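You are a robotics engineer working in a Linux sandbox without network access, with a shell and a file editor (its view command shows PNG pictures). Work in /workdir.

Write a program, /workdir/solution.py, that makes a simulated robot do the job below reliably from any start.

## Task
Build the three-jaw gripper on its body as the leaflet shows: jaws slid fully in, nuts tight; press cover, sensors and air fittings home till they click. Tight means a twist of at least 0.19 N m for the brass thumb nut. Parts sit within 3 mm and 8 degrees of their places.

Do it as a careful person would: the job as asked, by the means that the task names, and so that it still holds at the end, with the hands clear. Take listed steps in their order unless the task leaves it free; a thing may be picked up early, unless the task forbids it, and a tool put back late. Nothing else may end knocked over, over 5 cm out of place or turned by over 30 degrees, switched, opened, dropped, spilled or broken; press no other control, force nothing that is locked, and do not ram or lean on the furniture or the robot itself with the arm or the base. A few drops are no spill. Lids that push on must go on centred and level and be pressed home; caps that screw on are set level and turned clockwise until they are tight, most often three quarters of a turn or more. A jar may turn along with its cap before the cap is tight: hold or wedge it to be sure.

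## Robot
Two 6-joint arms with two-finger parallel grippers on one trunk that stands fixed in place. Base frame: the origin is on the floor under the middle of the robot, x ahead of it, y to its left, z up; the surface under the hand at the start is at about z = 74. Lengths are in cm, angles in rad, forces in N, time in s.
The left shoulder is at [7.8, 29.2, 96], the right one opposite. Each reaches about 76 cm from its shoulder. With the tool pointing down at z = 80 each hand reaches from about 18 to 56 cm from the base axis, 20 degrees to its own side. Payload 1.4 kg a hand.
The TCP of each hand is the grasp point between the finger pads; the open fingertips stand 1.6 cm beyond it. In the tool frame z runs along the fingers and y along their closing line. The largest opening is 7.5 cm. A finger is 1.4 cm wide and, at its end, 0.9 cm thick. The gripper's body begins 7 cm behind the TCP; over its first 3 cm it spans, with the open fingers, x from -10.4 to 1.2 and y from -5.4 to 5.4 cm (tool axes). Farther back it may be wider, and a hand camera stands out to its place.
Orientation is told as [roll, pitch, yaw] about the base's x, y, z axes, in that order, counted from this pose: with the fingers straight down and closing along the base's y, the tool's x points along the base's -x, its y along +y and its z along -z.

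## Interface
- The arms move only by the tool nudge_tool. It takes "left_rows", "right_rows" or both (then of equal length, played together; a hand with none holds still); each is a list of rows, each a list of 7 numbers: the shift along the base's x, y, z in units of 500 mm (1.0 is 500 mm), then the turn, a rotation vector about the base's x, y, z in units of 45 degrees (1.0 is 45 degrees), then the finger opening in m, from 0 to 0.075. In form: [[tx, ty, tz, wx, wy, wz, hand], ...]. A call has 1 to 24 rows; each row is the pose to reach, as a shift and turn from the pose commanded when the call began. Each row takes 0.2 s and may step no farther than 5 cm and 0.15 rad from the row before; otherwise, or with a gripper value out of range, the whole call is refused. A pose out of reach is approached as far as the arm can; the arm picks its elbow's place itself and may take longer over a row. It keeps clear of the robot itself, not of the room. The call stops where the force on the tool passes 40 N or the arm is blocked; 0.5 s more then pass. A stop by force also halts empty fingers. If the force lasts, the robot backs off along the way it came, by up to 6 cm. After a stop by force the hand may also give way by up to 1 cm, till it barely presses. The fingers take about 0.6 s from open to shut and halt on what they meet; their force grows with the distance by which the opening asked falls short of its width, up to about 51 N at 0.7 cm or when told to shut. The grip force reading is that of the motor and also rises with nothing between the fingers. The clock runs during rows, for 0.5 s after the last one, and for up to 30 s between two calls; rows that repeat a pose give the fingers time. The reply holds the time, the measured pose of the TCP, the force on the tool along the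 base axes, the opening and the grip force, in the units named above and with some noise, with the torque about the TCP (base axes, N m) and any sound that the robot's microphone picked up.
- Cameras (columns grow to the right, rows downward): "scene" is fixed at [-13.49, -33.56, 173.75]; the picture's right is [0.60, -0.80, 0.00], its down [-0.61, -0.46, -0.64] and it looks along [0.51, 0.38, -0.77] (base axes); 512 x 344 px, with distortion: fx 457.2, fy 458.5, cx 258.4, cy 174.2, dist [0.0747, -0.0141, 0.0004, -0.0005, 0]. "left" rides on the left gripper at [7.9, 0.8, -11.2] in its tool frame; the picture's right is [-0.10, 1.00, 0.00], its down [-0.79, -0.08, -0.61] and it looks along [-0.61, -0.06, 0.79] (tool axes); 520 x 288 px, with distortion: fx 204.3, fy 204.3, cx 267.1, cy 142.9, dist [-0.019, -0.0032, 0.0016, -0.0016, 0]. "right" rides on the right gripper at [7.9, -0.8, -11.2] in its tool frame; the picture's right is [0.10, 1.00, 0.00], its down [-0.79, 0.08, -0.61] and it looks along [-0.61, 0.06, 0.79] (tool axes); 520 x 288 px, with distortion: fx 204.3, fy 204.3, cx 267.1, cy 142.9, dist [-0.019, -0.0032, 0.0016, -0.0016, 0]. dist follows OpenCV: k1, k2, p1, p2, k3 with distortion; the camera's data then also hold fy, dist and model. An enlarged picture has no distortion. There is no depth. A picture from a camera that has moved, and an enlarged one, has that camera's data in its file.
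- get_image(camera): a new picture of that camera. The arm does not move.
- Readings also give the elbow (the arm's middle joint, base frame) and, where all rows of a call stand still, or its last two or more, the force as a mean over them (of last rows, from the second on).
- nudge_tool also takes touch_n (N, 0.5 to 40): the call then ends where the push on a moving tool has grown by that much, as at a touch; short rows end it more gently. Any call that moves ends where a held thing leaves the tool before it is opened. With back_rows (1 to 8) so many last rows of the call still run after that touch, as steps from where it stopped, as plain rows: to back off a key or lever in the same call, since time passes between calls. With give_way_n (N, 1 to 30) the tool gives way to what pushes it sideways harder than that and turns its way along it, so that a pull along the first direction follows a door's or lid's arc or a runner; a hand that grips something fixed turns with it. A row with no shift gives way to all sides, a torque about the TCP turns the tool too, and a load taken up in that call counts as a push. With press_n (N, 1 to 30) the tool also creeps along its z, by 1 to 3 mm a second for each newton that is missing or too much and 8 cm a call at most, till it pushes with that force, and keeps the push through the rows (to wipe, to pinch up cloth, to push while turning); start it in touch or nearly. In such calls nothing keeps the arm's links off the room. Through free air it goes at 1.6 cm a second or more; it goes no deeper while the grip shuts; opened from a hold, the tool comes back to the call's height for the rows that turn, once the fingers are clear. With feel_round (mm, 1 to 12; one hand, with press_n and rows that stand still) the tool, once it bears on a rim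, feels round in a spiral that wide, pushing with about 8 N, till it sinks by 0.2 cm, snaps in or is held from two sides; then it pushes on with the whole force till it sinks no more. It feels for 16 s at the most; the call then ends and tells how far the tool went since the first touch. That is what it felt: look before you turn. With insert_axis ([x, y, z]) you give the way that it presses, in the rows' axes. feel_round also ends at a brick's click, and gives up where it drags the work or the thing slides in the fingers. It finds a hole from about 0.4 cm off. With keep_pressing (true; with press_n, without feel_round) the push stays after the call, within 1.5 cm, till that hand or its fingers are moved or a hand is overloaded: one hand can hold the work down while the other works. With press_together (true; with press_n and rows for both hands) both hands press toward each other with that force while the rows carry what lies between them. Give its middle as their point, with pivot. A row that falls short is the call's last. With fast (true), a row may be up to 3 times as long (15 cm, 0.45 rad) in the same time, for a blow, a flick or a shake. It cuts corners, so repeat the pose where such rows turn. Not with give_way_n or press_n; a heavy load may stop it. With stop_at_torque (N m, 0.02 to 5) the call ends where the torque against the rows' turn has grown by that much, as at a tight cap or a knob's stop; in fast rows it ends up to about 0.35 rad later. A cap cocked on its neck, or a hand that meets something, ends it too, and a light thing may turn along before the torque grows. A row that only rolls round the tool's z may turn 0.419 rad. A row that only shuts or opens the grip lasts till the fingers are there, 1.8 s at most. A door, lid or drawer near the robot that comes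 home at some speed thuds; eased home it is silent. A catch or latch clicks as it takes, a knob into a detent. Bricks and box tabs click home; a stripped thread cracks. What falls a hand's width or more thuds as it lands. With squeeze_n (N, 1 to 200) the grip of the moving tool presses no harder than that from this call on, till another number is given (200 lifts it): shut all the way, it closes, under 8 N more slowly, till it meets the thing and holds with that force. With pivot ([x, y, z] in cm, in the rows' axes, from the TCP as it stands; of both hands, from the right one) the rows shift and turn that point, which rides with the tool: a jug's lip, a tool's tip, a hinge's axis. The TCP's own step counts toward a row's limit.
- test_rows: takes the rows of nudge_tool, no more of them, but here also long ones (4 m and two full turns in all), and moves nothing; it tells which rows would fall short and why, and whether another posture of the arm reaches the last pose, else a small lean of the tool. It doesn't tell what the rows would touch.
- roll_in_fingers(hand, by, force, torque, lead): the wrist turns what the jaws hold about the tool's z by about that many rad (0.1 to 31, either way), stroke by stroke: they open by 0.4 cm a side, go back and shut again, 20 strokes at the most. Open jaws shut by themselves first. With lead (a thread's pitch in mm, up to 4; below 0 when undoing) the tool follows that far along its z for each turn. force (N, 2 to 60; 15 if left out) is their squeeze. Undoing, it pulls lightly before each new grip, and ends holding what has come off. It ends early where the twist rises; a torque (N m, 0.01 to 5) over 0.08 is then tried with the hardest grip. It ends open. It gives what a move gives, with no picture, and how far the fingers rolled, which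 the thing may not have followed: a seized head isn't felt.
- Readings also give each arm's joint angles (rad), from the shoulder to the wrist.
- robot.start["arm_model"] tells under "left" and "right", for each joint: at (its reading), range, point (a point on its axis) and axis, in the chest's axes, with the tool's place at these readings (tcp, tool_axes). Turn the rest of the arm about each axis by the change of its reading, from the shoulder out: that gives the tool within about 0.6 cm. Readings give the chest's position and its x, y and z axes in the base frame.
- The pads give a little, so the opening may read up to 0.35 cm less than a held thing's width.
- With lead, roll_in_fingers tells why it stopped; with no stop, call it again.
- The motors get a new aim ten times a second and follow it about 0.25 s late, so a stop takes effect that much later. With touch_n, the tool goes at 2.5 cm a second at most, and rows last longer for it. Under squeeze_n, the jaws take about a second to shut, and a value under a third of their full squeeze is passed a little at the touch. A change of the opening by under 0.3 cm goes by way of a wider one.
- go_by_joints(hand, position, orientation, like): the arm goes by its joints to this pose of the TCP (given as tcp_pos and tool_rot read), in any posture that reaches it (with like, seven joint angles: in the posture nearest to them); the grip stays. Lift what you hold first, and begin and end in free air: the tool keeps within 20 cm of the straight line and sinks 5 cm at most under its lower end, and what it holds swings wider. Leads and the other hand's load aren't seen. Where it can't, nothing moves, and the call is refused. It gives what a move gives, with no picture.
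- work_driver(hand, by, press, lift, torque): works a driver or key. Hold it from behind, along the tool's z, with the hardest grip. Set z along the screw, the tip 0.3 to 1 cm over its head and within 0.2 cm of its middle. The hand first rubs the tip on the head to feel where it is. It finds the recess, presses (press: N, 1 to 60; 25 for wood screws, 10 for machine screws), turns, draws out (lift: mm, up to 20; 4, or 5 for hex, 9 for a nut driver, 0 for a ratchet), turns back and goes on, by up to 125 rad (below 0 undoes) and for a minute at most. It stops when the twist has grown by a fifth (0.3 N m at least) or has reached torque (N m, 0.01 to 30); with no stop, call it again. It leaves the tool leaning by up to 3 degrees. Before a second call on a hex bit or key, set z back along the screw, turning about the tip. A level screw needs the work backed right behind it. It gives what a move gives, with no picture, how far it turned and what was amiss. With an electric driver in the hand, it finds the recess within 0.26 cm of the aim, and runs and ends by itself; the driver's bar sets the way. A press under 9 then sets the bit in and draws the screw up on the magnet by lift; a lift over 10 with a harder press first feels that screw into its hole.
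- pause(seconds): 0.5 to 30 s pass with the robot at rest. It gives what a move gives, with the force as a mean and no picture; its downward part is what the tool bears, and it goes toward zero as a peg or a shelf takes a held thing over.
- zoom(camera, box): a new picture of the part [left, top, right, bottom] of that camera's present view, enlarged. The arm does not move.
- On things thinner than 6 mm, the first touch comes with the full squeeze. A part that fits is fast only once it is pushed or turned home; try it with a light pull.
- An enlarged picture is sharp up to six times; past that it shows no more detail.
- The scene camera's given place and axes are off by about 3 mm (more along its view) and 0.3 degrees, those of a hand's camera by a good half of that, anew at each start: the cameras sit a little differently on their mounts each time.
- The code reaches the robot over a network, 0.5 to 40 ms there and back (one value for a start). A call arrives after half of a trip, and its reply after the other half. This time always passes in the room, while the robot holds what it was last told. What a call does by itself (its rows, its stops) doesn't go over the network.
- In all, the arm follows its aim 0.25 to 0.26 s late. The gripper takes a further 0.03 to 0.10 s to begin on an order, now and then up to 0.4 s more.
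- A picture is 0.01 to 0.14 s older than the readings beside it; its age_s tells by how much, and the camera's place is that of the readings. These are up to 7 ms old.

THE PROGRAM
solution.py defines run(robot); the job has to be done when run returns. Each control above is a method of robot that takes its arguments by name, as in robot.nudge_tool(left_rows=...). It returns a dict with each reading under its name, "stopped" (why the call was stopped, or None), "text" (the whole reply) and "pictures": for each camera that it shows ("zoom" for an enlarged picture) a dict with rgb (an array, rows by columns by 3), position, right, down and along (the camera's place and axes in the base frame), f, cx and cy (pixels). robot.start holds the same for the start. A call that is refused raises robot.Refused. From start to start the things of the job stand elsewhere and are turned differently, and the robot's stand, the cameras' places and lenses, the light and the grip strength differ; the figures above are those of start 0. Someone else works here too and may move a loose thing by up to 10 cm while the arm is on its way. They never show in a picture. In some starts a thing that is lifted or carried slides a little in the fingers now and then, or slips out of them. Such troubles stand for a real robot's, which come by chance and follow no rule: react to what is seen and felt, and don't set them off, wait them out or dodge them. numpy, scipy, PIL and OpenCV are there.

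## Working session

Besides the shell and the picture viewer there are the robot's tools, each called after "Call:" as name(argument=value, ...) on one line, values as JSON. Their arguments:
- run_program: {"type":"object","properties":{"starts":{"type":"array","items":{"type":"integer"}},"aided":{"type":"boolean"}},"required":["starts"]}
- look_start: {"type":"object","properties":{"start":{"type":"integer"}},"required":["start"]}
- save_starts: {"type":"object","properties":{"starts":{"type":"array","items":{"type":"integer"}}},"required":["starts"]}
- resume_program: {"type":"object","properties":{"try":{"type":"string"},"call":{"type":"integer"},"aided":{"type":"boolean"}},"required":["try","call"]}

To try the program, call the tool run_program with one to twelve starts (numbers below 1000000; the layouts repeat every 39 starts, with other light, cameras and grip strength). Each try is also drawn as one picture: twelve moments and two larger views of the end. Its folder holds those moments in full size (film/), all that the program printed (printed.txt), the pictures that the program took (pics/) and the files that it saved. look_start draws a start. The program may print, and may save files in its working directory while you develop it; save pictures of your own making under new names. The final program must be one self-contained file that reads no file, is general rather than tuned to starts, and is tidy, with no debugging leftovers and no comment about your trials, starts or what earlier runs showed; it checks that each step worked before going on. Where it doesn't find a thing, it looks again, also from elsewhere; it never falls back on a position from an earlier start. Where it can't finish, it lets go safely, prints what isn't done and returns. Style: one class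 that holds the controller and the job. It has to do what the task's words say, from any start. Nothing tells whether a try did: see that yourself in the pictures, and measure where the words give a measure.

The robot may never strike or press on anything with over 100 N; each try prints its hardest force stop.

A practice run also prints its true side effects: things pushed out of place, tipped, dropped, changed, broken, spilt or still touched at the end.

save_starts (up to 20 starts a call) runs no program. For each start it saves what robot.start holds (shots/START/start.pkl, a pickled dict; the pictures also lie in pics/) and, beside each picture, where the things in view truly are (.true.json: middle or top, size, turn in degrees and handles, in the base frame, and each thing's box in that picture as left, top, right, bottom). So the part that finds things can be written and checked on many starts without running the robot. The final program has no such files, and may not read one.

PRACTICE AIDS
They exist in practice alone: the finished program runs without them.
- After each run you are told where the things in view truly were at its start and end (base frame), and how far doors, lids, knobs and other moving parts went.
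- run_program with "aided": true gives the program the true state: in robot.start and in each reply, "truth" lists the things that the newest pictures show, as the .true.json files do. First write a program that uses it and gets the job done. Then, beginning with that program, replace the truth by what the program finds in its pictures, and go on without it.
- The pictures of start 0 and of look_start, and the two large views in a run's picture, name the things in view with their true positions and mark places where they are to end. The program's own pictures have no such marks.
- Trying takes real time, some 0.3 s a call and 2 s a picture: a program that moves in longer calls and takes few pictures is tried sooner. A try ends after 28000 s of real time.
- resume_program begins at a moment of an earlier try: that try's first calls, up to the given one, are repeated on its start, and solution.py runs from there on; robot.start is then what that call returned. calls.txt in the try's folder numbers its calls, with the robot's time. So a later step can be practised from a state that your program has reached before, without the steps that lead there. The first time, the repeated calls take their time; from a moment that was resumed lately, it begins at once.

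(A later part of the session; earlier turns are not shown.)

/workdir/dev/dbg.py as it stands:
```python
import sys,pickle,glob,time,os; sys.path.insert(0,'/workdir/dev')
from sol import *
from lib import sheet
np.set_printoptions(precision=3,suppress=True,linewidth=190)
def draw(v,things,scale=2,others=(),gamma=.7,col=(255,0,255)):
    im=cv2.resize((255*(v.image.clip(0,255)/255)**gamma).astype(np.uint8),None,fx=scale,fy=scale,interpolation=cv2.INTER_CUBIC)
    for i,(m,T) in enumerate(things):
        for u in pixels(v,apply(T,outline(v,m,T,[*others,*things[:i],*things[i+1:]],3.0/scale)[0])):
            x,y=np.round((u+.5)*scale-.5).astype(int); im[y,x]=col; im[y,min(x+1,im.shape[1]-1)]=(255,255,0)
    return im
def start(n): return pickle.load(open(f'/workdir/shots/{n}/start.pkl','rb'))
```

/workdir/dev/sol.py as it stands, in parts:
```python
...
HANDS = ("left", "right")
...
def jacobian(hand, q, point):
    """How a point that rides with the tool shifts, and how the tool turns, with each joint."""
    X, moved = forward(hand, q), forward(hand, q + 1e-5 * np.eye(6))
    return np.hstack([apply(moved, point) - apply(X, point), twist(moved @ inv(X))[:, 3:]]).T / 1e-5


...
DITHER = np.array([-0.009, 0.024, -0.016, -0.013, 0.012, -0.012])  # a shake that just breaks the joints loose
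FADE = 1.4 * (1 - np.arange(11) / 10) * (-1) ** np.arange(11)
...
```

```bash
cd /workdir && cat src/e_robot.py
```

```text
# -------------------------------------------------------------------------------------------------- the job

FRICTION = np.array([0.005, 0.014, 0.007, 0.006, 0.006, 0.006])  # how far each joint trails its aim
DITHER = np.array([-0.009, 0.024, -0.016, -0.013, 0.012, -0.012])  # a shake that just breaks the joints loose
FADE = 1.4 * (1 - np.arange(11) / 10) * (-1) ** np.arange(11)
TRAVEL_HEIGHT = 91.0


class Trouble(Exception):
    """A step did not work out."""


def leaning(yaw, pitch):
    """The tool turned about the vertical, with its fingers leaning away from the camera's side by pitch."""
    return about(2, yaw) @ about(1, -np.asarray(pitch)) @ DOWN


def tool_at(point, turned, point_in_tool):
    return pose(point - apply(turned, point_in_tool)) @ turned


def between(A, B, shares):
    shares = np.asarray(shares)[:, None]
    turned = pose(turn=shares * twist(B @ inv(A))[3:]) @ A
    turned[:, :3, 3] = A[:3, 3] + shares * (B[:3, 3] - A[:3, 3])
    return turned


class Assembly:
    def __init__(self, robot):
        self.robot = robot
        self.arms = [Rec(hand=hand, offsets=np.zeros(6), opening=7.5, held=None, sights=[], parked=False,
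                         mounted=False)
                     for hand in HANDS]
        self.note(robot.start)
        self.cameras = {name: make_view(picture) for name, picture in robot.start["pictures"].items()}
        for arm in self.arms:
            arm.command, arm.aim = arm.read, arm.q
            arm.mount = inv(arm.read) @ self.cameras[arm.hand].T
        self.body = self.leaflet = None
        self.body_hint, self.leaflet_support = ((45, 0, 0), (10, 10, 0.1)), 0.0
        self.table = {}
        self.loose, self.built = [], []

    # ---- moving

    def note(self, reply):
        self.reply = reply
        for arm in self.arms:
            turn = Rotation.from_euler("xyz", reply[arm.hand + "_tool_rot"]).as_rotvec()
            arm.read = pose(reply[arm.hand + "_tcp_pos"], turn) @ DOWN
            arm.q = backward(arm.hand, arm.read)[0] + arm.offsets
            arm.tool = forward(arm.hand, arm.q)
            arm.width = reply[arm.hand + "_width"]
            arm.force = np.array(reply[arm.hand + "_ft_force"])
            arm.torque = np.array(reply[arm.hand + "_ft_torque"])

    def play(self, arm, joints, **options):
        """Sends joint aims as rows, with rows put in where a step is too long. Returns why it stopped, if it did."""
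        poses = [arm.command]
        for X in forward(arm.hand, np.asarray(joints) - arm.offsets):
            step = twist(inv(poses[-1]) @ X)
            count = int(max(norm(step[:3]) / 4.9, norm(step[3:]) / 0.147)) + 1
            poses += list(between(poses[-1], X, np.arange(1, count + 1) / count))
        arm.parked = False
        for first in range(1, len(poses), 24):
            part = np.array(poses[first:first + 24])
            rows = np.c_[(part[:, :3, 3] - arm.command[:3, 3]) / 50,
                         twist(part @ inv(arm.command))[:, 3:] / (np.pi / 4), [arm.opening / 100] * len(part)]
            self.note(self.robot.nudge_tool(**{arm.hand + "_rows": rows.tolist()}, **options))
            arm.command = part[-1]
            if self.reply["stopped"]:
                arm.command, arm.aim = arm.read, arm.q
                return self.reply["stopped"]
        return None

    def paced(self, arm, path, speed):
        """Joint aims along a path, a row apart at this speed, and each ahead by its joint's friction."""
        poses = forward(arm.hand, path)
        steps = twist(inv(poses[:-1]) @ poses[1:])
        rows = np.r_[0, np.cumsum(np.maximum(norm(steps[:, :3], axis=1) / (0.2 * speed),
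                                             norm(steps[:, 3:], axis=1) / 0.125) + 1e-9)]
        marks = np.linspace(0, rows[-1], int(rows[-1]) + 2)
        joints = np.array([np.interp(marks, rows, column) for column in path.T]).T
        lead = np.zeros(6)
        for k, change in enumerate(np.diff(joints, axis=0), 1):
            lead = np.clip(lead + 6 * change, -FRICTION, FRICTION)
            joints[k] += lead
        return joints[1:]

    def straight(self, arm, *poses):
        """The joint path along straight lines from the present aim through the poses."""
        poses = [forward(arm.hand, arm.aim), *poses]
        return np.vstack([backward(arm.hand, between(A, B, np.linspace(0, 1, 12)))[0]
                          for A, B in zip(poses, poses[1:])])

    def move(self, arm, *poses, speed=10.0, **options):
        path = self.straight(arm, *poses)
        arm.aim = path[-1]
        return self.play(arm, self.paced(arm, path, speed), **options)

    def settle(self, arm, X, speed=8.0):
        """Goes to a pose and shakes the friction out of the joints there."""
        path = self.straight(arm, X)
        arm.aim = path[-1]
        stopped = self.play(arm, np.vstack([self.paced(arm, path, speed)[:-1], arm.aim + FADE[:, None] * DITHER]))
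        if not stopped:
            arm.command = between(arm.command, arm.read, [0.7])[0]
        return stopped

    def grip(self, arm, opening, rows=1, **options):
        arm.opening = float(np.clip(opening, 0, 7.5))
        aim = backward(arm.hand, arm.command)[0] + arm.offsets
        return self.play(arm, [aim] * rows, **options)

    def clearance(self, arm, poses, width, things, near=3.0):
        points = hand_points(round(float(width), 1))
        if arm and arm.held:
            points = np.vstack([points, apply(arm.held.T, arm.held.kind.shape.points[::7])])
        over_table, points = np.where(points[:, 2] > 0, 0.6, -0.3), apply(poses, points)
        return np.minimum(distance(points, things, near), (points[..., 2] - TABLE + over_table).min(1))

    def travel(self, arm, X):
        """Rises, crosses over at a safe height and comes down to the pose."""
        for other in self.arms:
            if other is not arm and not other.parked and X is not arm.home:
                self.park(other)
        here = forward(arm.hand, arm.aim)
        things, best = self.things(), None
        for height in (TRAVEL_HEIGHT - 4, TRAVEL_HEIGHT, TRAVEL_HEIGHT + 4):
            A, B = [lift(max(0.0, height - P[2, 3])) @ P for P in (here, X)]
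            qa, qb = backward(arm.hand, A)[0], backward(arm.hand, B)[0]
            middle = backward(arm.hand, pose(ARM_BASE[arm.hand] * (1, 1, 0) + (0, 0, 98))
                              @ about(2, (qa[0] + qb[0]) / 2) @ pose((36, 0, 0)) @ leaning(0, 0.3))[0]
            for stops in ([qa, qb], [qa, middle, qb], [qa, np.r_[qa[0], middle[1:]], np.r_[qb[0], middle[1:]], qb]):
                over = np.vstack([np.linspace(a, b, 14) for a, b in zip(stops, stops[1:])])
                room = self.clearance(arm, forward(arm.hand, over), arm.opening, things).min()
                merit = min(room, 2.0) - 0.1 * len(stops) - 0.01 * height
                if best is None or merit > best[0]:
                    best = merit, room, A, B, over
                if room > 2:
                    break
            if best[1] > 2:
                break
        _, room, A, B, over = best
        down = backward(arm.hand, between(B, X, np.linspace(0, 1, 12)))[0]
        rows = self.paced(arm, np.vstack([self.straight(arm, A), over, down]), 16 if arm.held else 21)
        arm.aim = down[-1]
        if self.play(arm, rows):
            raise Trouble(f"the {arm.hand} arm was stopped on its way: {self.reply['stopped']}")

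    def park(self, arm):
        self.travel(arm, arm.home)
        arm.parked = True

    # ---- looking

    def things(self, but=None):
        """Everything that is known to stand on the table, and the robot's own stand."""
        fixed = [(BODY, self.body), (RACK, self.body), (LEAFLET, self.leaflet), (STAND, np.eye(4))]
        return ([(shape, T) for shape, T in fixed if T is not None]
                + [(part.kind.shape, part.T) for part in self.built + self.loose if part is not but])

    def look(self, arm=None, points=None, margin=1.0):
        """A picture of a hand's camera, or of the scene's, enlarged to these points and a margin round them."""
        name = arm.hand if arm else "scene"
        whole = self.cameras[name]
        whole.T = arm.tool @ arm.mount if arm else whole.T
        if points is None:
            picture = self.robot.get_image(camera=name)["pictures"][name]
        else:
            uv = pixels(whole, points)
            margin *= whole.K[0, 0] / max(apply(inv(whole.T), points)[:, 2].mean(), 5)
            half = np.clip(((np.ptp(uv, axis=0) + 2 * margin) / whole.size).max(), 1 / 6, 0.9) * whole.size / 2
            middle = np.clip((uv.min(0) + uv.max(0)) / 2, half, whole.size - half)
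            corners = np.round(np.r_[middle - half, middle + half]).astype(int).tolist()
            picture = self.robot.zoom(camera=name, box=corners)["pictures"]["zoom"]
        view = make_view(picture)
        view.T, view.name = whole.T, name
        if arm:
            view.covers = [(fingers(round(max(arm.width, 0.01), 2)), arm.tool)]
        return view

    def viewpoints(self, arm, point, away, pitches=(0.0, 0.2, 0.4)):
        """Free poses from which the hand's camera sees the point over its fingertips, with their joint angles."""
        azimuth = np.arctan2(*(point - ARM_BASE[arm.hand])[1::-1])
        turned = leaning(azimuth + np.linspace(-0.9, 0.9, 7)[:, None], np.array(pitches)[None]).reshape(-1, 4, 4)
        poses = tool_at(point, turned, arm.mount[:3, 3] + away * np.array([-0.34, 0, 0.94]))
        joints, room = backward(arm.hand, poses)
        good = (room > 0.15) & (self.clearance(None, poses, 7.5, self.things(), 4.0) > 3)
        return poses[good], joints[good]

    def find_body(self, view, near=None):
        """The body's pose as this view has it, or None. Without a near pose the table's middle is searched."""
        guesses = [near] if near is not None else sweep(
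            view, BODY, np.arange(30, 62, 0.4), np.arange(-22, 22, 0.4), np.radians([-20, -10, 0, 10, 20]), keep=3)
        guesses = [pose((s - 1) * (T[:3, 3] - view.T[:3, 3])) @ T @ about(2, a)
                   for T in guesses for s in (0.95, 1, 1.05) for a in (-0.08, 0, 0.08)]
        sigma = (1, 1, 1, 0.05, 0.05, 0.08) if view.covers else (1, 1, 0.3, 0.005, 0.005, 0.08)
        fits = [track(view, BODY, T, sigma, self.things()[4:], (10, 7, 5, 3, 2, 2), 5)
                for T in slide(view, BODY, guesses, 80, shrink=3)]
        T, support = max(fits, key=lambda fit: fit[1], default=(None, 0))
        self.show(view, "body", [(BODY, T)], support)
        return T if support > 0.55 else None

    def calibrate_mount(self, arm):
        """Corrects the camera's place on the hand by the outline of the fingers."""
        shape = fingers(round(arm.width, 2), False)
        view = self.look(arm, apply(arm.tool, shape.points[shape.points[:, 2] > -2]), 0.5)
        view.covers = [(mesh([box(-9, 3, -9, 9, -7, -4.2)]), arm.tool)]
        T, support = track(view, shape, arm.tool, (0.13, 0.13, 0.13, 0.003, 0.003, 0.003),
                           reaches=(12, 8, 5, 3, 2), step=3, creases=False)
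        self.show(view, "fingers", [(shape, T)], support)
        if support > 0.75:
            arm.mount, arm.mounted = inv(T) @ view.T, True

    def calibrate_joints(self):
        """Fits the joint offsets of both arms, and the body's place, to all sights of the body."""
        middle = lift(4.0)

        def misses(x):
            body = pose((x[0], x[1], TABLE), x[2] * UP) @ middle
            out = [x[3:] / 0.05, (x[:3] - self.body_hint[0]) / self.body_hint[1]]
            for arm, offsets in zip(self.arms, x[3:].reshape(2, 6)):
                if arm.sights:
                    joints, seen = map(np.array, zip(*arm.sights))
                    miss = twist(inv(body) @ forward(arm.hand, joints + offsets) @ arm.mount @ seen @ middle)
                    out.append(np.ravel(miss / (0.1, 0.1, 0.1, 0.006, 0.006, 0.006)))
            return np.concatenate(out)

        first = np.r_[self.body[:2, 3], twist(self.body)[5], self.arms[0].offsets, self.arms[1].offsets]
        fit = least_squares(misses, first, loss="soft_l1", f_scale=2.0, x_scale="jac")
        self.body = pose((*fit.x[:2], TABLE), fit.x[2] * UP)
        for arm, offsets in zip(self.arms, fit.x[3:].reshape(2, 6)):
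            arm.aim, arm.offsets = arm.aim + offsets - arm.offsets, offsets
        self.note(self.reply)
        self.log("calibration", fit.x, np.sqrt(np.mean(fit.fun[15:] ** 2)))

    def calibrate(self, arm):
        """Looks at the body from five postures that differ as much as may be."""
        used = []
        for away in (33, 28, 24, 28, 24, 30, 26, 30):
            middle = apply(self.body, (-1.5, 0, 3))
            poses, joints = self.viewpoints(arm, middle, away, (-0.2, 0.0, 0.2, 0.45, 0.6))
            if not len(poses):
                continue
            unlike = norm(joints[:, None] - used, axis=2).min(1) if used else -np.abs(joints[:, 5]) - joints[:, 1]
            self.travel(arm, poses[unlike.argmax()])
            used.append(arm.aim)
            if arm.sights:
                T = self.find_body(self.look(arm, apply(self.body, BODY.points[:16]), 0.3), self.body)
            else:
                T = self.find_body(self.look(arm))
            if T is not None:
                arm.sights.append((arm.q - arm.offsets, inv(arm.tool @ arm.mount) @ T))
                if not arm.mounted and len(used) > 1:
                    self.calibrate_mount(arm)
                self.calibrate_joints()
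                if len(arm.sights) in (1, 5):
                    self.find_leaflet(self.look(arm))
            if len(arm.sights) == 5:
                return
        if len(arm.sights) < 3:
            raise Trouble(f"the {arm.hand} camera does not find the gripper's body")

    def find_leaflet(self, view):
        x, y = self.body[:2, 3]
        guesses = sweep(view, LEAFLET, x + np.arange(12, 32, 0.6), y + np.arange(-20, 20, 0.6),
                        np.radians(np.arange(-21, 22, 3)))
        fits = [track(view, LEAFLET, T, (2, 2, 0.1, 0.005, 0.005, 0.1)) for T in guesses]
        T, support = max(fits, key=lambda fit: fit[1], default=(None, 0))
        self.show(view, "leaflet", [(LEAFLET, T)], support)
        if support > self.leaflet_support:
            self.leaflet, self.leaflet_support = T, support

    def floor(self, place):
        """The height of what a loose part stands on at this place."""
        x, y, _ = apply(inv(self.body), place)
        return TABLE + PLATE * (-9.76 < x < 6.55 and abs(y) < 7.12)

    def prepare(self):
        """Finds the body and the leaflet, and calibrates both arms and the scene's camera."""
        for arm, side in zip(self.arms, (1, -1)):
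            arm.home = pose(ARM_BASE[arm.hand] + (0, 0, 2)) @ about(2, side * 0.9) @ pose((33, 0, 0)) @ leaning(0, 0.2)
            self.park(arm)
        self.body = pose((45, 0, TABLE))
        scene = self.look()
        seen = self.find_body(scene)
        if seen is not None:
            seen = self.find_body(self.look(None, apply(seen, BODY.points[:16])), seen)
        if seen is not None:
            self.body = pose((*seen[:2, 3], TABLE), twist(seen)[5] * UP)
            self.body_hint = twist(seen)[[0, 1, 5]], (0.5, 0.5, 0.006)
        self.find_leaflet(scene)
        for arm in self.arms:
            self.calibrate(arm)
```

```bash
cd /workdir && cat src/f_map.py dev/harness.py solution.py dev/build.py dev/v.py
```

```text
    # ---- keeping track of the loose parts

    def colours(self, view):
        tone = table_tone(view, self.things())
        if tone is not None and (view.K[0, 0] < 300 or view.name not in self.table):
            self.table[view.name] = tone
        return colour_maps(view, self.table.get(view.name, np.array([0.08, -0.25, 4.9])))

    def inspect(self, arm, colour, place, but=None):
        """Enlarges a place and tells which part of this colour is there, as this camera has it, or None."""
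        view = self.look(arm, place[None], 3.6 if colour in ("grey", "orange", "blue") else 2.6)
        things = [thing for thing in self.things(but)]
        likeness, known = self.colours(view)[colour], open_ground(view, colour, things)
        near = sorted(blobs(view, likeness * known, 0.6), key=lambda blob: norm(blob[1] - place))[:2]
        found = [identify(view, likeness, known, colour, uv, 0.3 * span, self.floor, things, 0.3)
                 for uv, spot, span in near if norm(spot - place) < 4.5]
        found = [part for part in found if part and part.score > 0.33]
        if but is not None:
            found = [part for part in found if part.kind is but.kind] or found
        self.show(view, "inspect", [(p.kind.shape, p.T) for p in found], [(p.kind.name, p.rest, round(p.score, 2)) for p in found])
        return min(found, key=lambda part: norm(part.T[:2, 3] - place[:2]), default=None)

    def enter(self, part):
        """Puts a part on the list of loose ones, in place of any that it overlaps."""
        middle = apply(part.T, part.kind.shape.middle)
        same = [p for p in self.loose if norm((apply(p.T, p.kind.shape.middle) - middle)[:2])
                < (1.9 if p.kind.colour == part.kind.colour else 0.8)]
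        self.loose = [p for p in self.loose if not any(p is q for q in same)] + [part]
        return part

    def scan(self, arm):
        """Takes a wide picture, drops the parts that are gone and looks closely at what is new."""
        view = self.look(arm)
        maps = self.colours(view)
        for part in list(self.loose):
            shape, colour = part.kind.shape, part.kind.colour
            mine = paint(view, [(shape, part.T)], [colour]) > 0
            others = paint(view, view.covers + self.things(part)) > 0
            if mine.sum() > 60 and inside(view, pixels(view, apply(part.T, shape.points))).all():
                if others[mine].mean() < 0.2 and maps[colour][mine & ~others].mean() < 0.12:
                    self.loose = [p for p in self.loose if p is not part]
        for colour, likeness in maps.items():
            known = open_ground(view, colour, self.things())
            known *= 1 - grown(paint(view, [(p.kind.shape, p.T) for p in self.loose
                                            if colour in p.kind.shape.colours]), 5)
            for _, place, _ in blobs(view, likeness * known, 2.5 if colour == "grey" else 0.8):
                if norm(place[:2] - view.T[:2, 3]) < 1.7 * (view.T[2, 3] - TABLE) + 4:
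                    part = self.inspect(arm, colour, place)
                    if part:
                        self.enter(part)
        self.show(view, "scan", [(p.kind.shape, p.T) for p in self.loose], len(self.loose))

    def missing(self, kind):
        return kind.count - sum(part.kind is kind for part in self.built + self.loose)

    def survey(self, kinds, shift=0.0):
        """Looks over the table, place by place, till none of these kinds is missing."""
        x = self.body[0, 3] + shift
        places = [(-14, 12), (10, 12), (-14, 36), (8, 36), (-22, 24), (18, 26), (-4, 48)]
        for arm in sorted(self.arms, key=lambda a: a.parked):
            side = np.sign(ARM_BASE[arm.hand][1])
            for k, (dx, y) in enumerate(places):
                if not any(self.missing(kind) > 0 for kind in kinds):
                    return
                poses, joints = self.viewpoints(arm, np.array([max(x + dx, 24), side * (y + shift), TABLE]), 31,
                                                (-0.4, -0.2, 0, 0.2, 0.4, 0.6))
                if len(poses):
                    self.travel(arm, poses[np.argmin(0.5 * np.abs(joints[:, 5]) - poses[:, 2, 0])])
                    self.scan(arm)

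    # ---- planning grips

    def grips(self, kind):
        """Poses of the tool in the part's frame, with the widths to pinch and how little each is liked."""
        poses, widths, dislike = [], [], []
        for point, width, turns in kind.holds:
            turns = turns or ([0.0] if kind.axial else np.arange(0, 2 * np.pi, np.pi / 12))
            for pitch in np.radians([-55, -45, -35, -25, -15, -5, 5, 12, 18, 24, 30, 36, 42]):
                poses += list(tool_at(np.array(point), leaning(np.array(turns), pitch), PAD))
                widths += [width] * len(turns)
                dislike += [2.5 * (pitch - 0.25) ** 2] * len(turns)
        return Rec(poses=np.array(poses), widths=np.array(widths), dislike=np.array(dislike))

    def options(self, kind, grips, places, spare, things):
        """For each arm and grip, the cost and the tool's pose of the best way to hold the part at its places.

        The first place is where the fingers open or shut, the others lie on the way there."""
        spins = about(2, np.arange(0, 2 * np.pi, np.pi / 18) if kind.axial else np.zeros(1))
        poses = np.array(places)[:, None, None] @ spins[None, None] @ grips.poses[None, :, None]
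        level = np.abs(poses[0, ..., 2, 1]) < 0.3
        reach = np.array([backward(arm.hand, poses)[1].min(0) for arm in self.arms])
        tried = level & (reach.max(0) > 0.08)
        room = np.full(tried.shape, -1.0)
        for width in np.unique(grips.widths):
            these = tried & (grips.widths == width)[:, None]
            if these.any():
                room[these] = np.min([self.clearance(None, P[these], width + spare, things, 1.5) for P in poses], 0)
        cost = (0.15 / np.maximum(room, 0.02) + 0.08 / np.maximum(reach - 0.05, 0.01)
                + 5 * poses[0, ..., 2, 1] ** 2 + np.where((room > 0.02) & (reach > 0.08), 0, np.inf))
        best = cost.argmin(2)
        return cost.min(2), poses[0][np.arange(len(grips.poses)), best]

    def take_options(self, part, grips):
        places = [lift(h) @ part.T for h in (0, 2.5, 6)]
        return self.options(part.kind, grips, places, 1.2, self.things(part))

    def plan(self, parts, goals):
        """The cheapest way to bring one of the parts to one of the goals with a single grip, or None."""
        kind, best = parts[0].kind, None
        grips = self.grips(kind)
        puts = [self.options(kind, grips, goal.way, 0.6, self.things()) for goal in goals]
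        for part in parts:
            take_cost, take = self.take_options(part, grips)
            for goal, (put_cost, put) in zip(goals, puts):
                cost = take_cost + put_cost + grips.dislike
                a, g = np.unravel_index(cost.argmin(), cost.shape)
                if np.isfinite(cost[a, g]) and (best is None or cost[a, g] < best.cost):
                    best = Rec(cost=cost[a, g], arm=self.arms[a], part=part, goal=goal, take=take[a, g], put=put[a, g],
                               width=grips.widths[g])
        return best

    # ---- taking

    def take(self, plan):
        """Looks at the part from close by, grips it and lifts it. Returns the plan it came to, or None."""
        part = plan.part
        for _ in range(4):
            arm, kind = plan.arm, part.kind
            top = apply(part.T, kind.shape.points)[:, 2].max()
            hover = lift(max(5.0, top + 3.4 - plan.take[2, 3])) @ plan.take
            arm.opening = min(plan.width + 1.2, 7.5)
            self.travel(arm, hover)
            self.scan(arm)
            middle = apply(part.T, kind.shape.middle)
            listed = min((p for p in self.loose if p.kind is kind), default=None,
                         key=lambda p: norm(apply(p.T, kind.shape.middle) - middle))
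            if listed is None or norm(apply(listed.T, kind.shape.middle) - middle) > 5:
                return None
            self.loose = [p for p in self.loose if p is not listed]
            part = self.inspect(arm, kind.colour, apply(listed.T, kind.shape.middle), listed)
            if part is None or self.enter(part).kind is not kind:
                return None
            grip = inv(plan.part.T) @ plan.take
            again = self.plan([part], [plan.goal])
            if again is None:
                return None
            plan = again
            away = twist(inv(hover) @ lift(hover[2, 3] - plan.take[2, 3]) @ plan.take)
            if plan.arm is arm and norm(away[:3]) < 3 and norm(away[3:]) < 0.5:
                break
        else:
            return None
        arm.opening = min(plan.width + 1.2, 7.5)
        self.move(arm, lift(hover[2, 3] - plan.take[2, 3]) @ plan.take, lift(0.6) @ plan.take)
        for _ in range(3):
            self.settle(arm, plan.take)
            miss = apply(arm.tool, PAD) - apply(plan.take, PAD)
            self.log("take", kind.name, arm.hand, "miss", miss, "pitch", np.degrees(np.arcsin(-plan.take[2, 0])), plan.cost)
            if norm(miss) < 0.15:
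                break
        held = inv(arm.tool) @ part.T
        self.grip(arm, 0, 2, squeeze_n=200)
        self.log("gripped", arm.width, plan.width, self.reply[arm.hand + "_finger_force"], apply(arm.tool, PAD) - apply(plan.take, PAD))
        if not -0.45 < arm.width - plan.width < 0.2:
            self.grip(arm, plan.width + 1.2)
            self.move(arm, lift(6) @ plan.take)
            return None
        pinch = apply(inv(part.T) @ plan.take, PAD)
        arm.held = Rec(kind=kind, T=pose((0, -apply(held, pinch)[1], 0)) @ held, width=plan.width, pinch=pinch)
        self.loose = [p for p in self.loose if p is not part]
        self.move(arm, lift(5) @ plan.take)
        return plan

    def measure_held(self, arm):
        """Finds the part between the fingers afresh."""
        held, shape = arm.held, arm.held.kind.shape
        T = arm.tool @ held.T
        view = self.look(arm, apply(T, shape.points), 0.5)
        at_pinch = pose(held.pinch)
        guesses = [T @ at_pinch @ pose(turn=a * inv(held.T)[:3, 1]) @ inv(at_pinch) for a in (0, -0.12, 0.12)]
        sigma = (0.15, 0.15, 0.15, 0.05, 0.05, 0.1)
        fits = [track(view, shape, G, sigma, reaches=(10, 7, 4, 3, 2)) for G in [T] + slide(view, shape, guesses, 60, keep=2)]
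        T, support = max(fits, key=lambda fit: fit[1])
        self.show(view, "held", [(shape, T)], support, twist(inv(arm.tool) @ T @ inv(held.T)), apply(inv(arm.tool) @ T, held.pinch))
        held.T = inv(arm.tool) @ T
        return support

    def measure_body(self, arm, around):
        """The body's pose as this hand's camera has it from where it is now."""
        view = self.look(arm, apply(self.body, np.array(around, float))[None], 4.5)
        if arm.held:
            view.covers.append((arm.held.kind.shape, arm.tool @ arm.held.T))
        shape = mesh(BODY.solids + [s for p in self.built for s in placed(p.kind.shape.solids, inv(self.body) @ p.T)])
        others = [(p.kind.shape, p.T) for p in self.loose]
        sigma = (0.3, 0.3, 0.3, 0.01, 0.01, 0.01)
        T, support = track(view, shape, slide(view, shape, [self.body], 36, others)[0], sigma, others, (8, 5, 3, 2, 2))
        self.show(view, "body", [(shape, T)], support, twist(inv(self.body) @ T))
        if support < 0.45:
            raise Trouble("the body is not seen well")
        arm.sights.append((arm.q - arm.offsets, inv(view.T) @ T))
        return T

    def holding_at(self, arm, place):
        """The tool's pose that brings the held part to a place; a round part keeps its turn."""
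        now = forward(arm.hand, arm.aim) @ arm.held.T
        if arm.held.kind.axial:
            place = pose(place[:3, 3]) @ pose(turn=swing(now[:3, 2], place[:3, 2])) @ pose(-now[:3, 3]) @ now
        return place @ inv(arm.held.T)

    def off(self, arm, place, point=(0, 0, 0)):
        """How far a point of the held part is from where it is to be, along the place's axes."""
        return apply(inv(place) @ arm.tool @ arm.held.T, np.array(point, float)) - point

    def show(self, *a):
        pass

    def log(self, *a):
        pass

import sys; sys.path.insert(0,'/workdir/dev')
from dbg import *
import sol,traceback
class Counting:
    def __init__(s,r): s._r=r; s.n=0; s.start=r.start; s.Refused=r.Refused
    def __getattr__(s,k):
        f=getattr(s._r,k)
        def g(**kw):
            s.n+=1; r=f(**kw); s.last=(k,kw); return r
        return g
class Dbg(Assembly):
    def __init__(s,robot):
        os.makedirs('v',exist_ok=True); s.k=0; s.f=open('log.txt','w',buffering=1); s.moves=[]; s.t0=time.time(); c=Counting(robot); c.start={**c.start,'pictures':c.start['pictures'] if len(c.start.get('pictures',{}))==3 else start(0)['pictures']}; super().__init__(c)
    def log(s,*a): print(f"[{s.robot.n} {s.reply.get('t',0):.0f}s]",*[np.round(x,3) if isinstance(x,(np.ndarray,float)) else x for x in a],file=s.f)
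    def show(s,view,tag,things,*a):
        things=[t for t in things if t[1] is not None]; s.k+=1; name=f'v/{s.k:03d}_{tag}'
        cv2.imwrite(name+'.jpg',draw(view,things,1.0 if 0 else 2)[...,::-1],[1,88]); s.log(name,*a)
        d=dict(view.__dict__); d['image']=cv2.imencode('.png',view.image.astype(np.uint8))[1]; d['covers']=[(-2*m.points[0,1],T) for m,T in view.covers[:1]]
        pickle.dump((d,[T for _,T in things],dict(body=s.body,leaflet=s.leaflet,built=[(p.kind.name,p.T) for p in s.built])),open(name+'.pkl','wb'))
    def play(s,arm,joints,**kw):
        q0=arm.q; r=super().play(arm,joints,**kw); s.moves.append((arm.hand,q0,np.array(joints),arm.q,arm.force,arm.torque,r))
        if r: s.log('STOP',r,s.reply['text'][:300])
        if s.reply.get('sound') or 'click' in s.reply['text'] or 'thud' in s.reply['text']: s.log('SOUND',[l for l in s.reply['text'].splitlines() if 'click' in l or 'thud' in l or 'sound' in l])
        return r
    def checkpoint(s,tag):
        K={k.name:k for k in KINDS}; d={k:v for k,v in s.__dict__.items() if k not in('robot','f','moves','t0','reply')}
        pickle.dump(d,open(f'cp_{tag}.pkl','wb')); s.log('CHECKPOINT',tag)
    def restore(s,f):
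        K={k.name:k for k in KINDS}; d=pickle.load(open(glob.glob('/workdir/runs/'+f)[0],'rb')); rep=s.reply; s.__dict__.update(d)
        for p in s.loose+s.built+[a.held for a in s.arms if a.held]: p.kind=K[p.kind.name]
        s.note(rep)
    def finish(s):
        pickle.dump((s.moves,[(a.sights,a.mount,a.offsets) for a in s.arms],s.body),open('moves.pkl','wb')); print('real',round(time.time()-s.t0),'cpu',round(time.process_time()))
def loadview(f):
    d,Ts,w=pickle.load(open(f,'rb')); d['image']=cv2.imdecode(d['image'],1).astype(np.float32); d['covers']=[(fingers(round(x,2)),T) for x,T in d['covers']]; return Rec(**d),Ts,Rec(**w)
import sys; sys.path.insert(0,'/workdir/dev')
from harness import *
def put(s,kind,z,z0):
    goal=Rec(way=[s.body@lift(h) for h in (z0,z0+3,z0+6)])
    plan=s.take(s.plan([p for p in s.loose if p.kind is kind],[goal])); arm=plan.arm
    s.travel(arm,lift(3)@plan.put)
    s.measure_held(arm); B=s.measure_body(arm,(0,0,5))
    s.settle(arm,s.holding_at(arm,B@lift(BODY_TOP+.5)))
    s.measure_held(arm); B=s.measure_body(arm,(0,0,5)); s.log('off',s.off(arm,B))
    s.settle(arm,s.holding_at(arm,B@lift(BODY_TOP+.3))); s.log('off',s.off(arm,B))
    s.move(arm,s.holding_at(arm,B@lift(z)),speed=3); s.log('off',s.off(arm,B),arm.force)
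    s.settle(arm,s.holding_at(arm,B@lift(z))); s.log('off',s.off(arm,B),arm.force); s.measure_held(arm)
    s.grip(arm,arm.held.width+.6); arm.held=None
    s.move(arm,lift(7)@arm.tool); s.measure_body(arm,(0,0,4)); return arm
def run(robot):
    s=Dbg(robot)
    try:
        s.prepare(); s.survey(KINDS); s.log([(k.name,s.missing(k)) for k in KINDS if s.missing(k)]); s.checkpoint('a')
        put(s,RING,5.2,5.4); put(s,PISTON,2.65,4); s.checkpoint('b')
    except Exception: traceback.print_exc(file=sys.stdout)
    s.finish()
import glob
def build():
    s=''.join(open(f).read() for f in sorted(glob.glob('/workdir/src/*.py'))); open('/workdir/dev/sol.py','w').write(s); return s
if __name__=='__main__': print(len(build().splitlines()),'lines')
import sys,glob,cv2,numpy as np; sys.path.insert(0,'/workdir/dev')
from lib import sheet
# v.py cols scale pattern...
fs=[f for p in sys.argv[3:] for f in sorted(glob.glob('/workdir/runs/'+p)) if f[-3:] in('jpg','png')]; ims=[]
for f in fs:
    im=cv2.imread(f)[...,::-1].copy(); im=cv2.resize(im,(1040,int(1040*im.shape[0]/im.shape[1]))); cv2.putText(im,f.split('/')[3][4:].replace('start','s')+' '+f.split('/')[-1][:-4],(8,36),0,1.2,(0,255,255),3); ims.append(im)
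sheet(ims,int(sys.argv[1]),'/workdir/tmp/m.png',float(sys.argv[2])); print(len(ims))
```

```bash
cd /workdir && cat runs/015_start12/log.txt | cut -c1-220; echo ------; tail -30 runs/015_start0/log.txt | cut -c1-220; cat dev/dbg.py
```

```text
[3 4s] v/001_body 0.948
[4 4s] v/002_body 0.913
[4 4s] v/003_leaflet 0.942
[6 11s] v/004_body 0.823
[6 11s] calibration [43.845  0.684  0.004  0.036 -0.     0.004  0.04  -0.007 -0.029  0.     0.     0.    -0.    -0.    -0.   ] 0.121
[7 11s] v/005_leaflet 0.871
[9 16s] v/006_body 0.884
[10 16s] v/007_fingers 0.958
[10 16s] calibration [43.697  0.666  0.005  0.025  0.001  0.007  0.034  0.    -0.019 -0.     0.    -0.    -0.     0.    -0.   ] 0.239
[12 20s] v/008_body 0.868
[12 20s] calibration [43.715  0.638  0.005  0.024  0.001  0.008  0.032  0.002 -0.018 -0.    -0.    -0.    -0.    -0.     0.   ] 0.383
[14 22s] v/009_body 0.858
[14 22s] calibration [43.598  0.528  0.006  0.02   0.003  0.005  0.035  0.004 -0.012  0.    -0.     0.    -0.     0.     0.   ] 0.396
[16 27s] v/010_body 0.879
[16 27s] calibration [43.56   0.505  0.006  0.019  0.004  0.004  0.035  0.004 -0.012 -0.     0.     0.    -0.    -0.    -0.   ] 0.392
[17 27s] v/011_leaflet 0.764
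[20 36s] v/012_body 0.695
[20 36s] calibration [43.553  0.506  0.005  0.019  0.004  0.004  0.035  0.004 -0.013  0.012 -0.003  0.018  0.002 -0.     0.102] 0.366
[21 36s] v/013_leaflet 0.681
[23 41s] v/014_body 0.742
[24 41s] v/015_fingers 0.928
[24 41s] calibration [43.29   0.214  0.001  0.011  0.003  0.005  0.035  0.004 -0.01   0.018 -0.002  0.014  0.008 -0.014  0.089] 0.692
[26 46s] v/016_body 0.734
[26 46s] calibration [43.282  0.202  0.001  0.011  0.003  0.005  0.035  0.004 -0.009  0.018 -0.004  0.016  0.008 -0.015  0.087] 0.667
[28 50s] v/017_body 0.689
[28 50s] calibration [43.242  0.125  0.002  0.009  0.004  0.004  0.035  0.004 -0.007  0.016 -0.004  0.017  0.009 -0.015  0.091] 0.728
[30 54s] v/018_body 0.74
[30 54s] calibration [43.257  0.12   0.003  0.009  0.004  0.004  0.035  0.004 -0.006  0.015 -0.004  0.016  0.01  -0.014  0.093] 0.731
[31 54s] v/019_leaflet 0.953
[34 58s] v/020_inspect []
[35 58s] v/021_inspect [('sensor', 0, 0.44)]
[36 58s] v/022_inspect [('nut', 0, 0.36)]
[37 58s] v/023_inspect [('sleeve', 0, 0.69)]
[38 58s] v/024_inspect [('sleeve', 0, 0.68)]
[39 58s] v/025_inspect [('fitting', 0, 0.61)]
[40 58s] v/026_inspect [('fitting', 0, 0.6)]
[41 58s] v/027_inspect []
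[42 58s] v/028_inspect [('cover', 0, 0.45)]
[43 58s] v/029_inspect []
[43 58s] v/030_scan 7
[46 64s] v/031_inspect [('sleeve', 0, 0.64)]
[47 64s] v/032_inspect [('block', 0, 0.48)]
[48 64s] v/033_inspect [('piston', 0, 0.43)]
[49 64s] v/034_inspect []
[50 64s] v/035_inspect [('jaw', 0, 0.42)]
[50 64s] v/036_scan 11
[53 69s] v/037_inspect []
[54 69s] v/038_inspect [('nut', 0, 0.39)]
[55 69s] v/039_inspect [('nut', 0, 0.43)]
[56 69s] v/040_inspect []
[57 69s] v/041_inspect []
[57 69s] v/042_scan 13
[60 72s] v/043_inspect []
[61 72s] v/044_inspect []
[62 72s] v/045_inspect []
[63 72s] v/046_inspect []
[63 72s] v/047_scan 13
[66 77s] v/048_inspect []
[66 77s] v/049_scan 13
[69 80s] v/050_inspect []
[69 80s] v/051_scan 13
[72 83s] v/052_inspect []
[72 83s] v/053_scan 13
[76 88s] v/054_inspect [('ring', 0, 0.64)]
[77 88s] v/055_inspect [('block', 0, 0.72)]
[78 88s] v/056_inspect []
[79 88s] v/057_inspect [('jaw', 0, 0.54)]
[79 88s] v/058_scan 16
[82 92s] v/059_inspect []
[82 92s] v/060_scan 16
[85 95s] v/061_inspect []
[86 95s] v/062_inspect [('block', 0, 0.75)]
[87 95s] v/063_inspect [('jaw', 0, 0.61)]
[87 95s] v/064_scan 18
[90 99s] v/065_inspect []
[91 99s] v/066_inspect []
[91 99s] v/067_scan 18
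[94 102s] v/068_inspect []
[94 102s] v/069_scan 18
[96 106s] v/070_scan 18
[99 108s] v/071_inspect []
[99 108s] v/072_scan 18
[99 108s] [('sensor', 1)]
[99 108s] CHECKPOINT a
[101 112s] v/073_scan 18
[102 112s] v/074_inspect [('ring', 0, 0.6)]
[105 120s] v/075_scan 18
[106 120s] v/076_inspect [('ring', 0, 0.63)]
[109 129s] v/077_scan 18
[110 129s] v/078_inspect [('ring', 0, 0.59)]
[113 137s] v/079_scan 18
[114 137s] v/080_inspect [('ring', 0, 0.64)]
[116 142s] take ring left miss [ 0.007 -0.012 -0.053] pitch 12.095 1.025
[117 144s] gripped 3.69 3.9 54.8 [ 0.018  0.007 -0.043]
[120 148s] v/081_held 0.612 [ 0.036  0.017 -0.024  0.002 -0.001 -0.   ] [0.033 0.015 1.023]
[121 148s] v/082_body 0.826 [-0.007  0.066 -0.001  0.004  0.001  0.002]
[123 152s] v/083_held 0.623 [ 0.008 -0.004 -0.009 -0.003  0.    -0.014] [0.041 0.014 1.013]
[124 152s] v/084_body 0.847 [ 0.038  0.131 -0.007 -0.     0.001  0.005]
[124 152s] off [-0.248  0.101  6.068]
[125 155s] off [-0.085 -0.028  5.941]
[126 156s] off [-0.042 -0.03   5.272] [-1.3  1.7  2.1]
[127 159s] off [ 0.1   -0.123  5.217] [ 0.2 -0.7 -0.5]
[128 159s] v/085_held 0.625 [-0.005 -0.001  0.012 -0.002 -0.002 -0.01 ] [0.034 0.014 1.025]
[131 162s] v/086_body 0.837 [0.086 0.051 0.106 0.004 0.    0.004]
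[133 166s] v/087_scan 17
[134 166s] v/088_inspect [('piston', 0, 0.59)]
[136 173s] take piston left miss [-0.088  0.021 -0.052] pitch 17.67 0.665
[137 174s] gripped 1.08 1.18 55.2 [-0.047  0.04  -0.053]
[140 178s] v/089_held 0.661 [-0.022  0.009 -0.065  0.009 -0.009  0.012] [-0.04  -0.     0.982]
[141 178s] v/090_body 0.818 [ 0.002 -0.006 -0.039 -0.001  0.     0.   ]
[143 181s] v/091_held 0.676 [ 0.008  0.007 -0.015  0.004 -0.001  0.003] [-0.032  0.003  0.967]
[144 181s] v/092_body 0.814 [-0.017  0.064  0.011 -0.001  0.002  0.002]
[144 181s] off [-0.376  0.107  5.698]
[145 185s] off [-0.04   0.156  5.652]
[146 187s] off [0.055 0.032 3.327] [ 0.6 -0.8  4.2]
[147 189s] off [ 0.093 -0.011  3.366] [-1.   0.5  0.9]
[148 189s] v/093_held 0.374 [ 0.009  0.001  0.158  0.009 -0.099  0.006] [-0.12  -0.005  1.117]
[151 192s] v/094_body 0.799 [ 0.218  0.203  0.045  0.001 -0.     0.005]
[151 192s] CHECKPOINT b
------
[58 70s] v/041_inspect []
[59 70s] v/042_inspect []
[60 70s] v/043_inspect []
[60 70s] v/044_scan 13
[62 74s] v/045_scan 13
[64 76s] v/046_scan 13
[67 79s] v/047_inspect []
[67 79s] v/048_scan 13
[71 84s] v/049_inspect [('ring', 0, 0.6)]
[72 84s] v/050_inspect [('block', 0, 0.69)]
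[73 84s] v/051_inspect []
[74 84s] v/052_inspect [('cover', 0, 0.4)]
[74 84s] v/053_scan 16
[76 89s] v/054_scan 16
[79 91s] v/055_inspect []
[80 91s] v/056_inspect []
[81 91s] v/057_inspect [('block', 0, 0.69)]
[82 91s] v/058_inspect []
[83 91s] v/059_inspect [('jaw', 0, 0.57)]
[83 91s] v/060_scan 18
[86 97s] v/061_inspect [('block', 0, 0.62)]
[86 97s] v/062_scan 19
[86 97s] []
[86 97s] CHECKPOINT a
[88 100s] v/063_scan 19
[89 100s] v/064_inspect [('ring', 0, 0.56)]
[91 105s] take ring left miss [-0.037 -0.026  0.153] pitch 24.111 1.139
[92 108s] take ring left miss [-0.178 -0.062 -0.347] pitch 24.111 1.139
[93 111s] take ring left miss [-0.028  0.104 -0.127] pitch 24.111 1.139
[94 112s] gripped 0.0 3.9 39.4 [ 0.024  0.053 -0.105]
import sys,pickle,glob,time,os; sys.path.insert(0,'/workdir/dev')
from sol import *
from lib import sheet
np.set_printoptions(precision=3,suppress=True,linewidth=190)
def draw(v,things,scale=2,others=(),gamma=.7,col=(255,0,255)):
    im=cv2.resize((255*(v.image.clip(0,255)/255)**gamma).astype(np.uint8),None,fx=scale,fy=scale,interpolation=cv2.INTER_CUBIC)
    for i,(m,T) in enumerate(things):
        for u in pixels(v,apply(T,outline(v,m,T,[*others,*things[:i],*things[i+1:]],3.0/scale)[0])):
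            x,y=np.round((u+.5)*scale-.5).astype(int); im[y,x]=col; im[y,min(x+1,im.shape[1]-1)]=(255,255,0)
    return im
def start(n): return pickle.load(open(f'/workdir/shots/{n}/start.pkl','rb'))
```

View /workdir/start0/pics/000_scene.png

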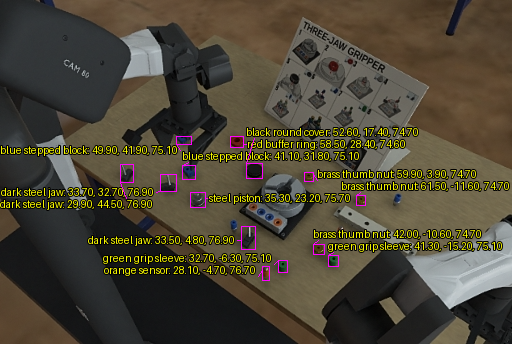

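```bash
cd /workdir && python3 dev/v.py 3 0.55 '015_start12/v/08[1-6]*.jpg' '015_start12/v/09[134]*.jpg' && ls runs/015_start12 && tail -5 runs/015_start12/calls.txt
```

```text
9
calls.txt
cp_a.pkl
cp_b.pkl
film
film.png
log.txt
moves.pkl
pics
printed.txt
solution.py
v
147 189.4 s nudge_tool
148 189.4 s zoom
149 190.7 s nudge_tool
150 192.2 s nudge_tool
151 192.2 s zoom
```

View /workdir/tmp/m.png

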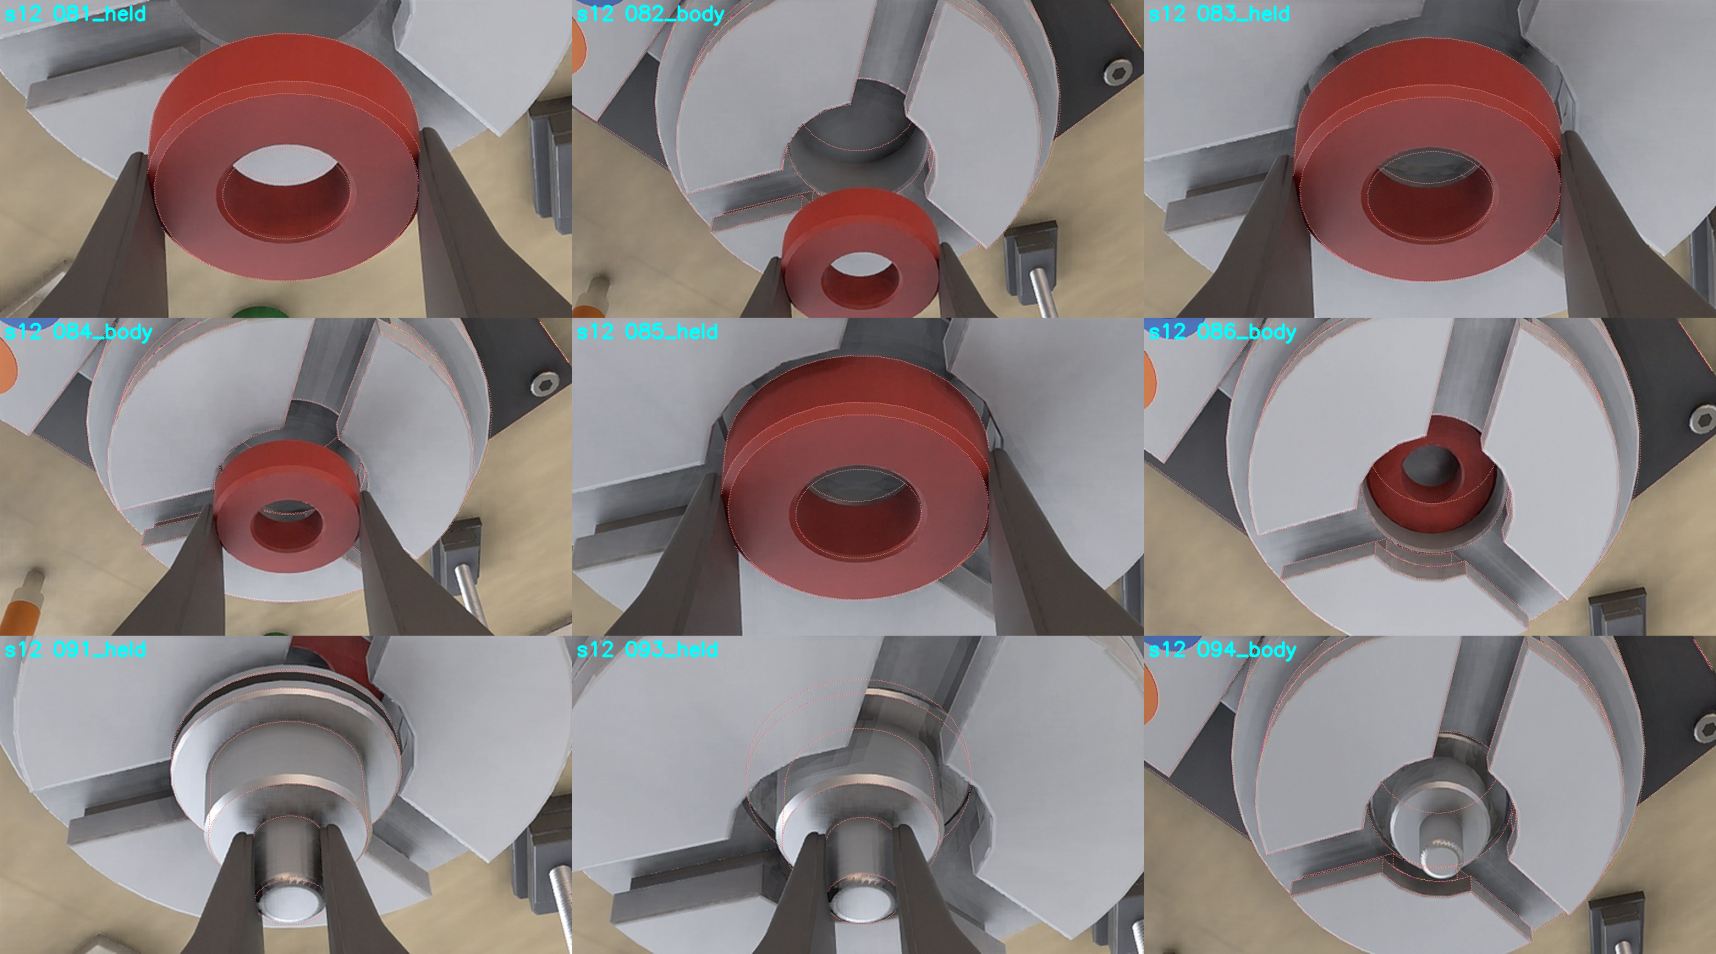

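```bash
cd /workdir && cat > dev/stiff.py <<'E'
from dbg import *
R=[]
for run in sys.argv[1:]:
    moves,arms,body=pickle.load(open(f'/workdir/runs/{run}/moves.pkl','rb'))
    for hand in HANDS:
        off=arms[HANDS.index(hand)][2]; rows=[]
        for h,q0,J,q,F,M,r in moves:
            if h!=hand or r: continue
            if len(J)>=11 and np.allclose(J[-2]-J[-1],FADE[-2]*DITHER): break
            Jq=jacobian(hand,q,np.zeros(3)); tau=Jq.T@np.r_[F/100,M]
            rows.append(np.r_[J[-1]-q,tau,q,J[-1]-J[-2] if len(J)>1 else J[-1]*0])
        rows=np.array(rows)[6:]; print(run,hand,len(rows))
        for j in range(6):
            A=np.c_[rows[:,j],np.ones(len(rows))]; c=np.linalg.lstsq(A,rows[:,6+j],rcond=None)[0]
            print('  j',j,'K',c.round(2),'res',np.std(A@c-rows[:,6+j]).round(3),'lag',np.sort(rows[:,j]*1000).round(1))
E
cd dev && python3 stiff.py 015_start12 015_start0
```

```text
015_start12 left 13
  j 0 K [-18.46   0.09] res 0.177 lag [-7.1 -6.9 -6.4 -5.4 -3.8 -2.3 -1.8  2.6  3.3  3.4  4.9  5.1  6.3]
  j 1 K [ 9.45 -0.03] res 0.925 lag [-19.7 -12.6 -11.6 -10.6   8.5   8.7   9.2  12.9  13.1  16.7  17.6  22.6  24.5]
  j 2 K [-112.04   -0.07] res 1.432 lag [-27.5 -18.6 -12.3  -8.   -4.9   3.1   3.1   4.1   4.6   8.    8.3   8.4  15.6]
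  j 3 K [-67.37   0.04] res 1.295 lag [-14.4 -12.7 -10.   -9.6  -6.6  -6.2  -1.4   1.9   3.4   3.6   5.2  13.   16.4]
  j 4 K [-5.14  0.06] res 0.129 lag [-9.1 -7.5 -6.3 -5.9 -5.8 -5.6 -2.7  4.6  4.7  4.7  9.1  9.2 10. ]
  j 5 K [-3.83 -0.  ] res 0.074 lag [-10.4  -7.8  -7.6  -4.   -3.5  -2.9  -1.3   0.9   4.9   7.5   7.8   8.5  11.9]
015_start12 right 8
  j 0 K [-8.2  -0.02] res 0.099 lag [-6.  -3.2 -1.1  0.4  0.6  2.2  3.4  6.2]
  j 1 K [57.12  0.22] res 0.492 lag [-15.1  -9.4  -9.4  -2.6   8.1   8.4   8.8  14.6]
  j 2 K [-322.17   -1.31] res 1.494 lag [-12.7  -9.6  -7.6  -6.6  -4.6  -3.1  -0.5   4.4]
  j 3 K [-82.58   0.31] res 1.466 lag [-11.1  -7.4  -7.   -5.6   2.2   9.2   9.9  19.4]
  j 4 K [-4.06 -0.01] res 0.053 lag [-8.  -7.9 -7.  -3.2  2.5  4.   5.5  8.2]
  j 5 K [-6.06  0.01] res 0.04 lag [-9.9 -8.3 -4.7 -3.8  3.   5.2  5.8  5.9]
015_start0 left 7
  j 0 K [-19.6    0.02] res 0.276 lag [-9.7 -6.7 -5.6  1.7  6.2  6.5  7.2]
  j 1 K [-21.73   0.34] res 1.224 lag [-22.2  -5.8   1.9  10.9  13.6  13.8  15.4]
  j 2 K [-129.25    1.3 ] res 1.537 lag [-14.8 -10.5   1.4   7.5  11.4  15.3  16.4]
  j 3 K [-29.14   0.46] res 1.456 lag [-18.1 -15.4 -11.2  -9.1   0.4   3.3   6.2]
  j 4 K [-7.14  0.  ] res 0.118 lag [-6.9 -5.6  4.2  6.4  6.5  6.7 10.4]
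  j 5 K [-2.72 -0.03] res 0.032 lag [-9.6 -2.7 -1.9 -0.7  2.2  5.4  8.7]
015_start0 right 8
  j 0 K [-21.21   0.16] res 0.268 lag [-5.3 -3.2 -3.  -2.7  0.2  3.4  4.2  8. ]
  j 1 K [60.2  -0.02] res 0.926 lag [-16.9 -14.4  -7.5  -5.8  -5.3   1.5  12.4  21.4]
  j 2 K [-79.19  -0.8 ] res 2.522 lag [-27.2 -11.8  -2.8   1.2   3.3   4.2   9.5  10.2]
  j 3 K [-161.69   -0.26] res 1.168 lag [-21.1  -8.   -4.4  -0.5   4.2   5.3  13.7  15.9]
  j 4 K [-0.55  0.07] res 0.095 lag [-6.3 -5.6 -4.2 -1.4  2.5  5.3  5.3  8.2]
  j 5 K [-9.76 -0.04] res 0.06 lag [-10.9  -6.8  -1.9  -0.9   0.1   2.4   2.7   2.7]
```

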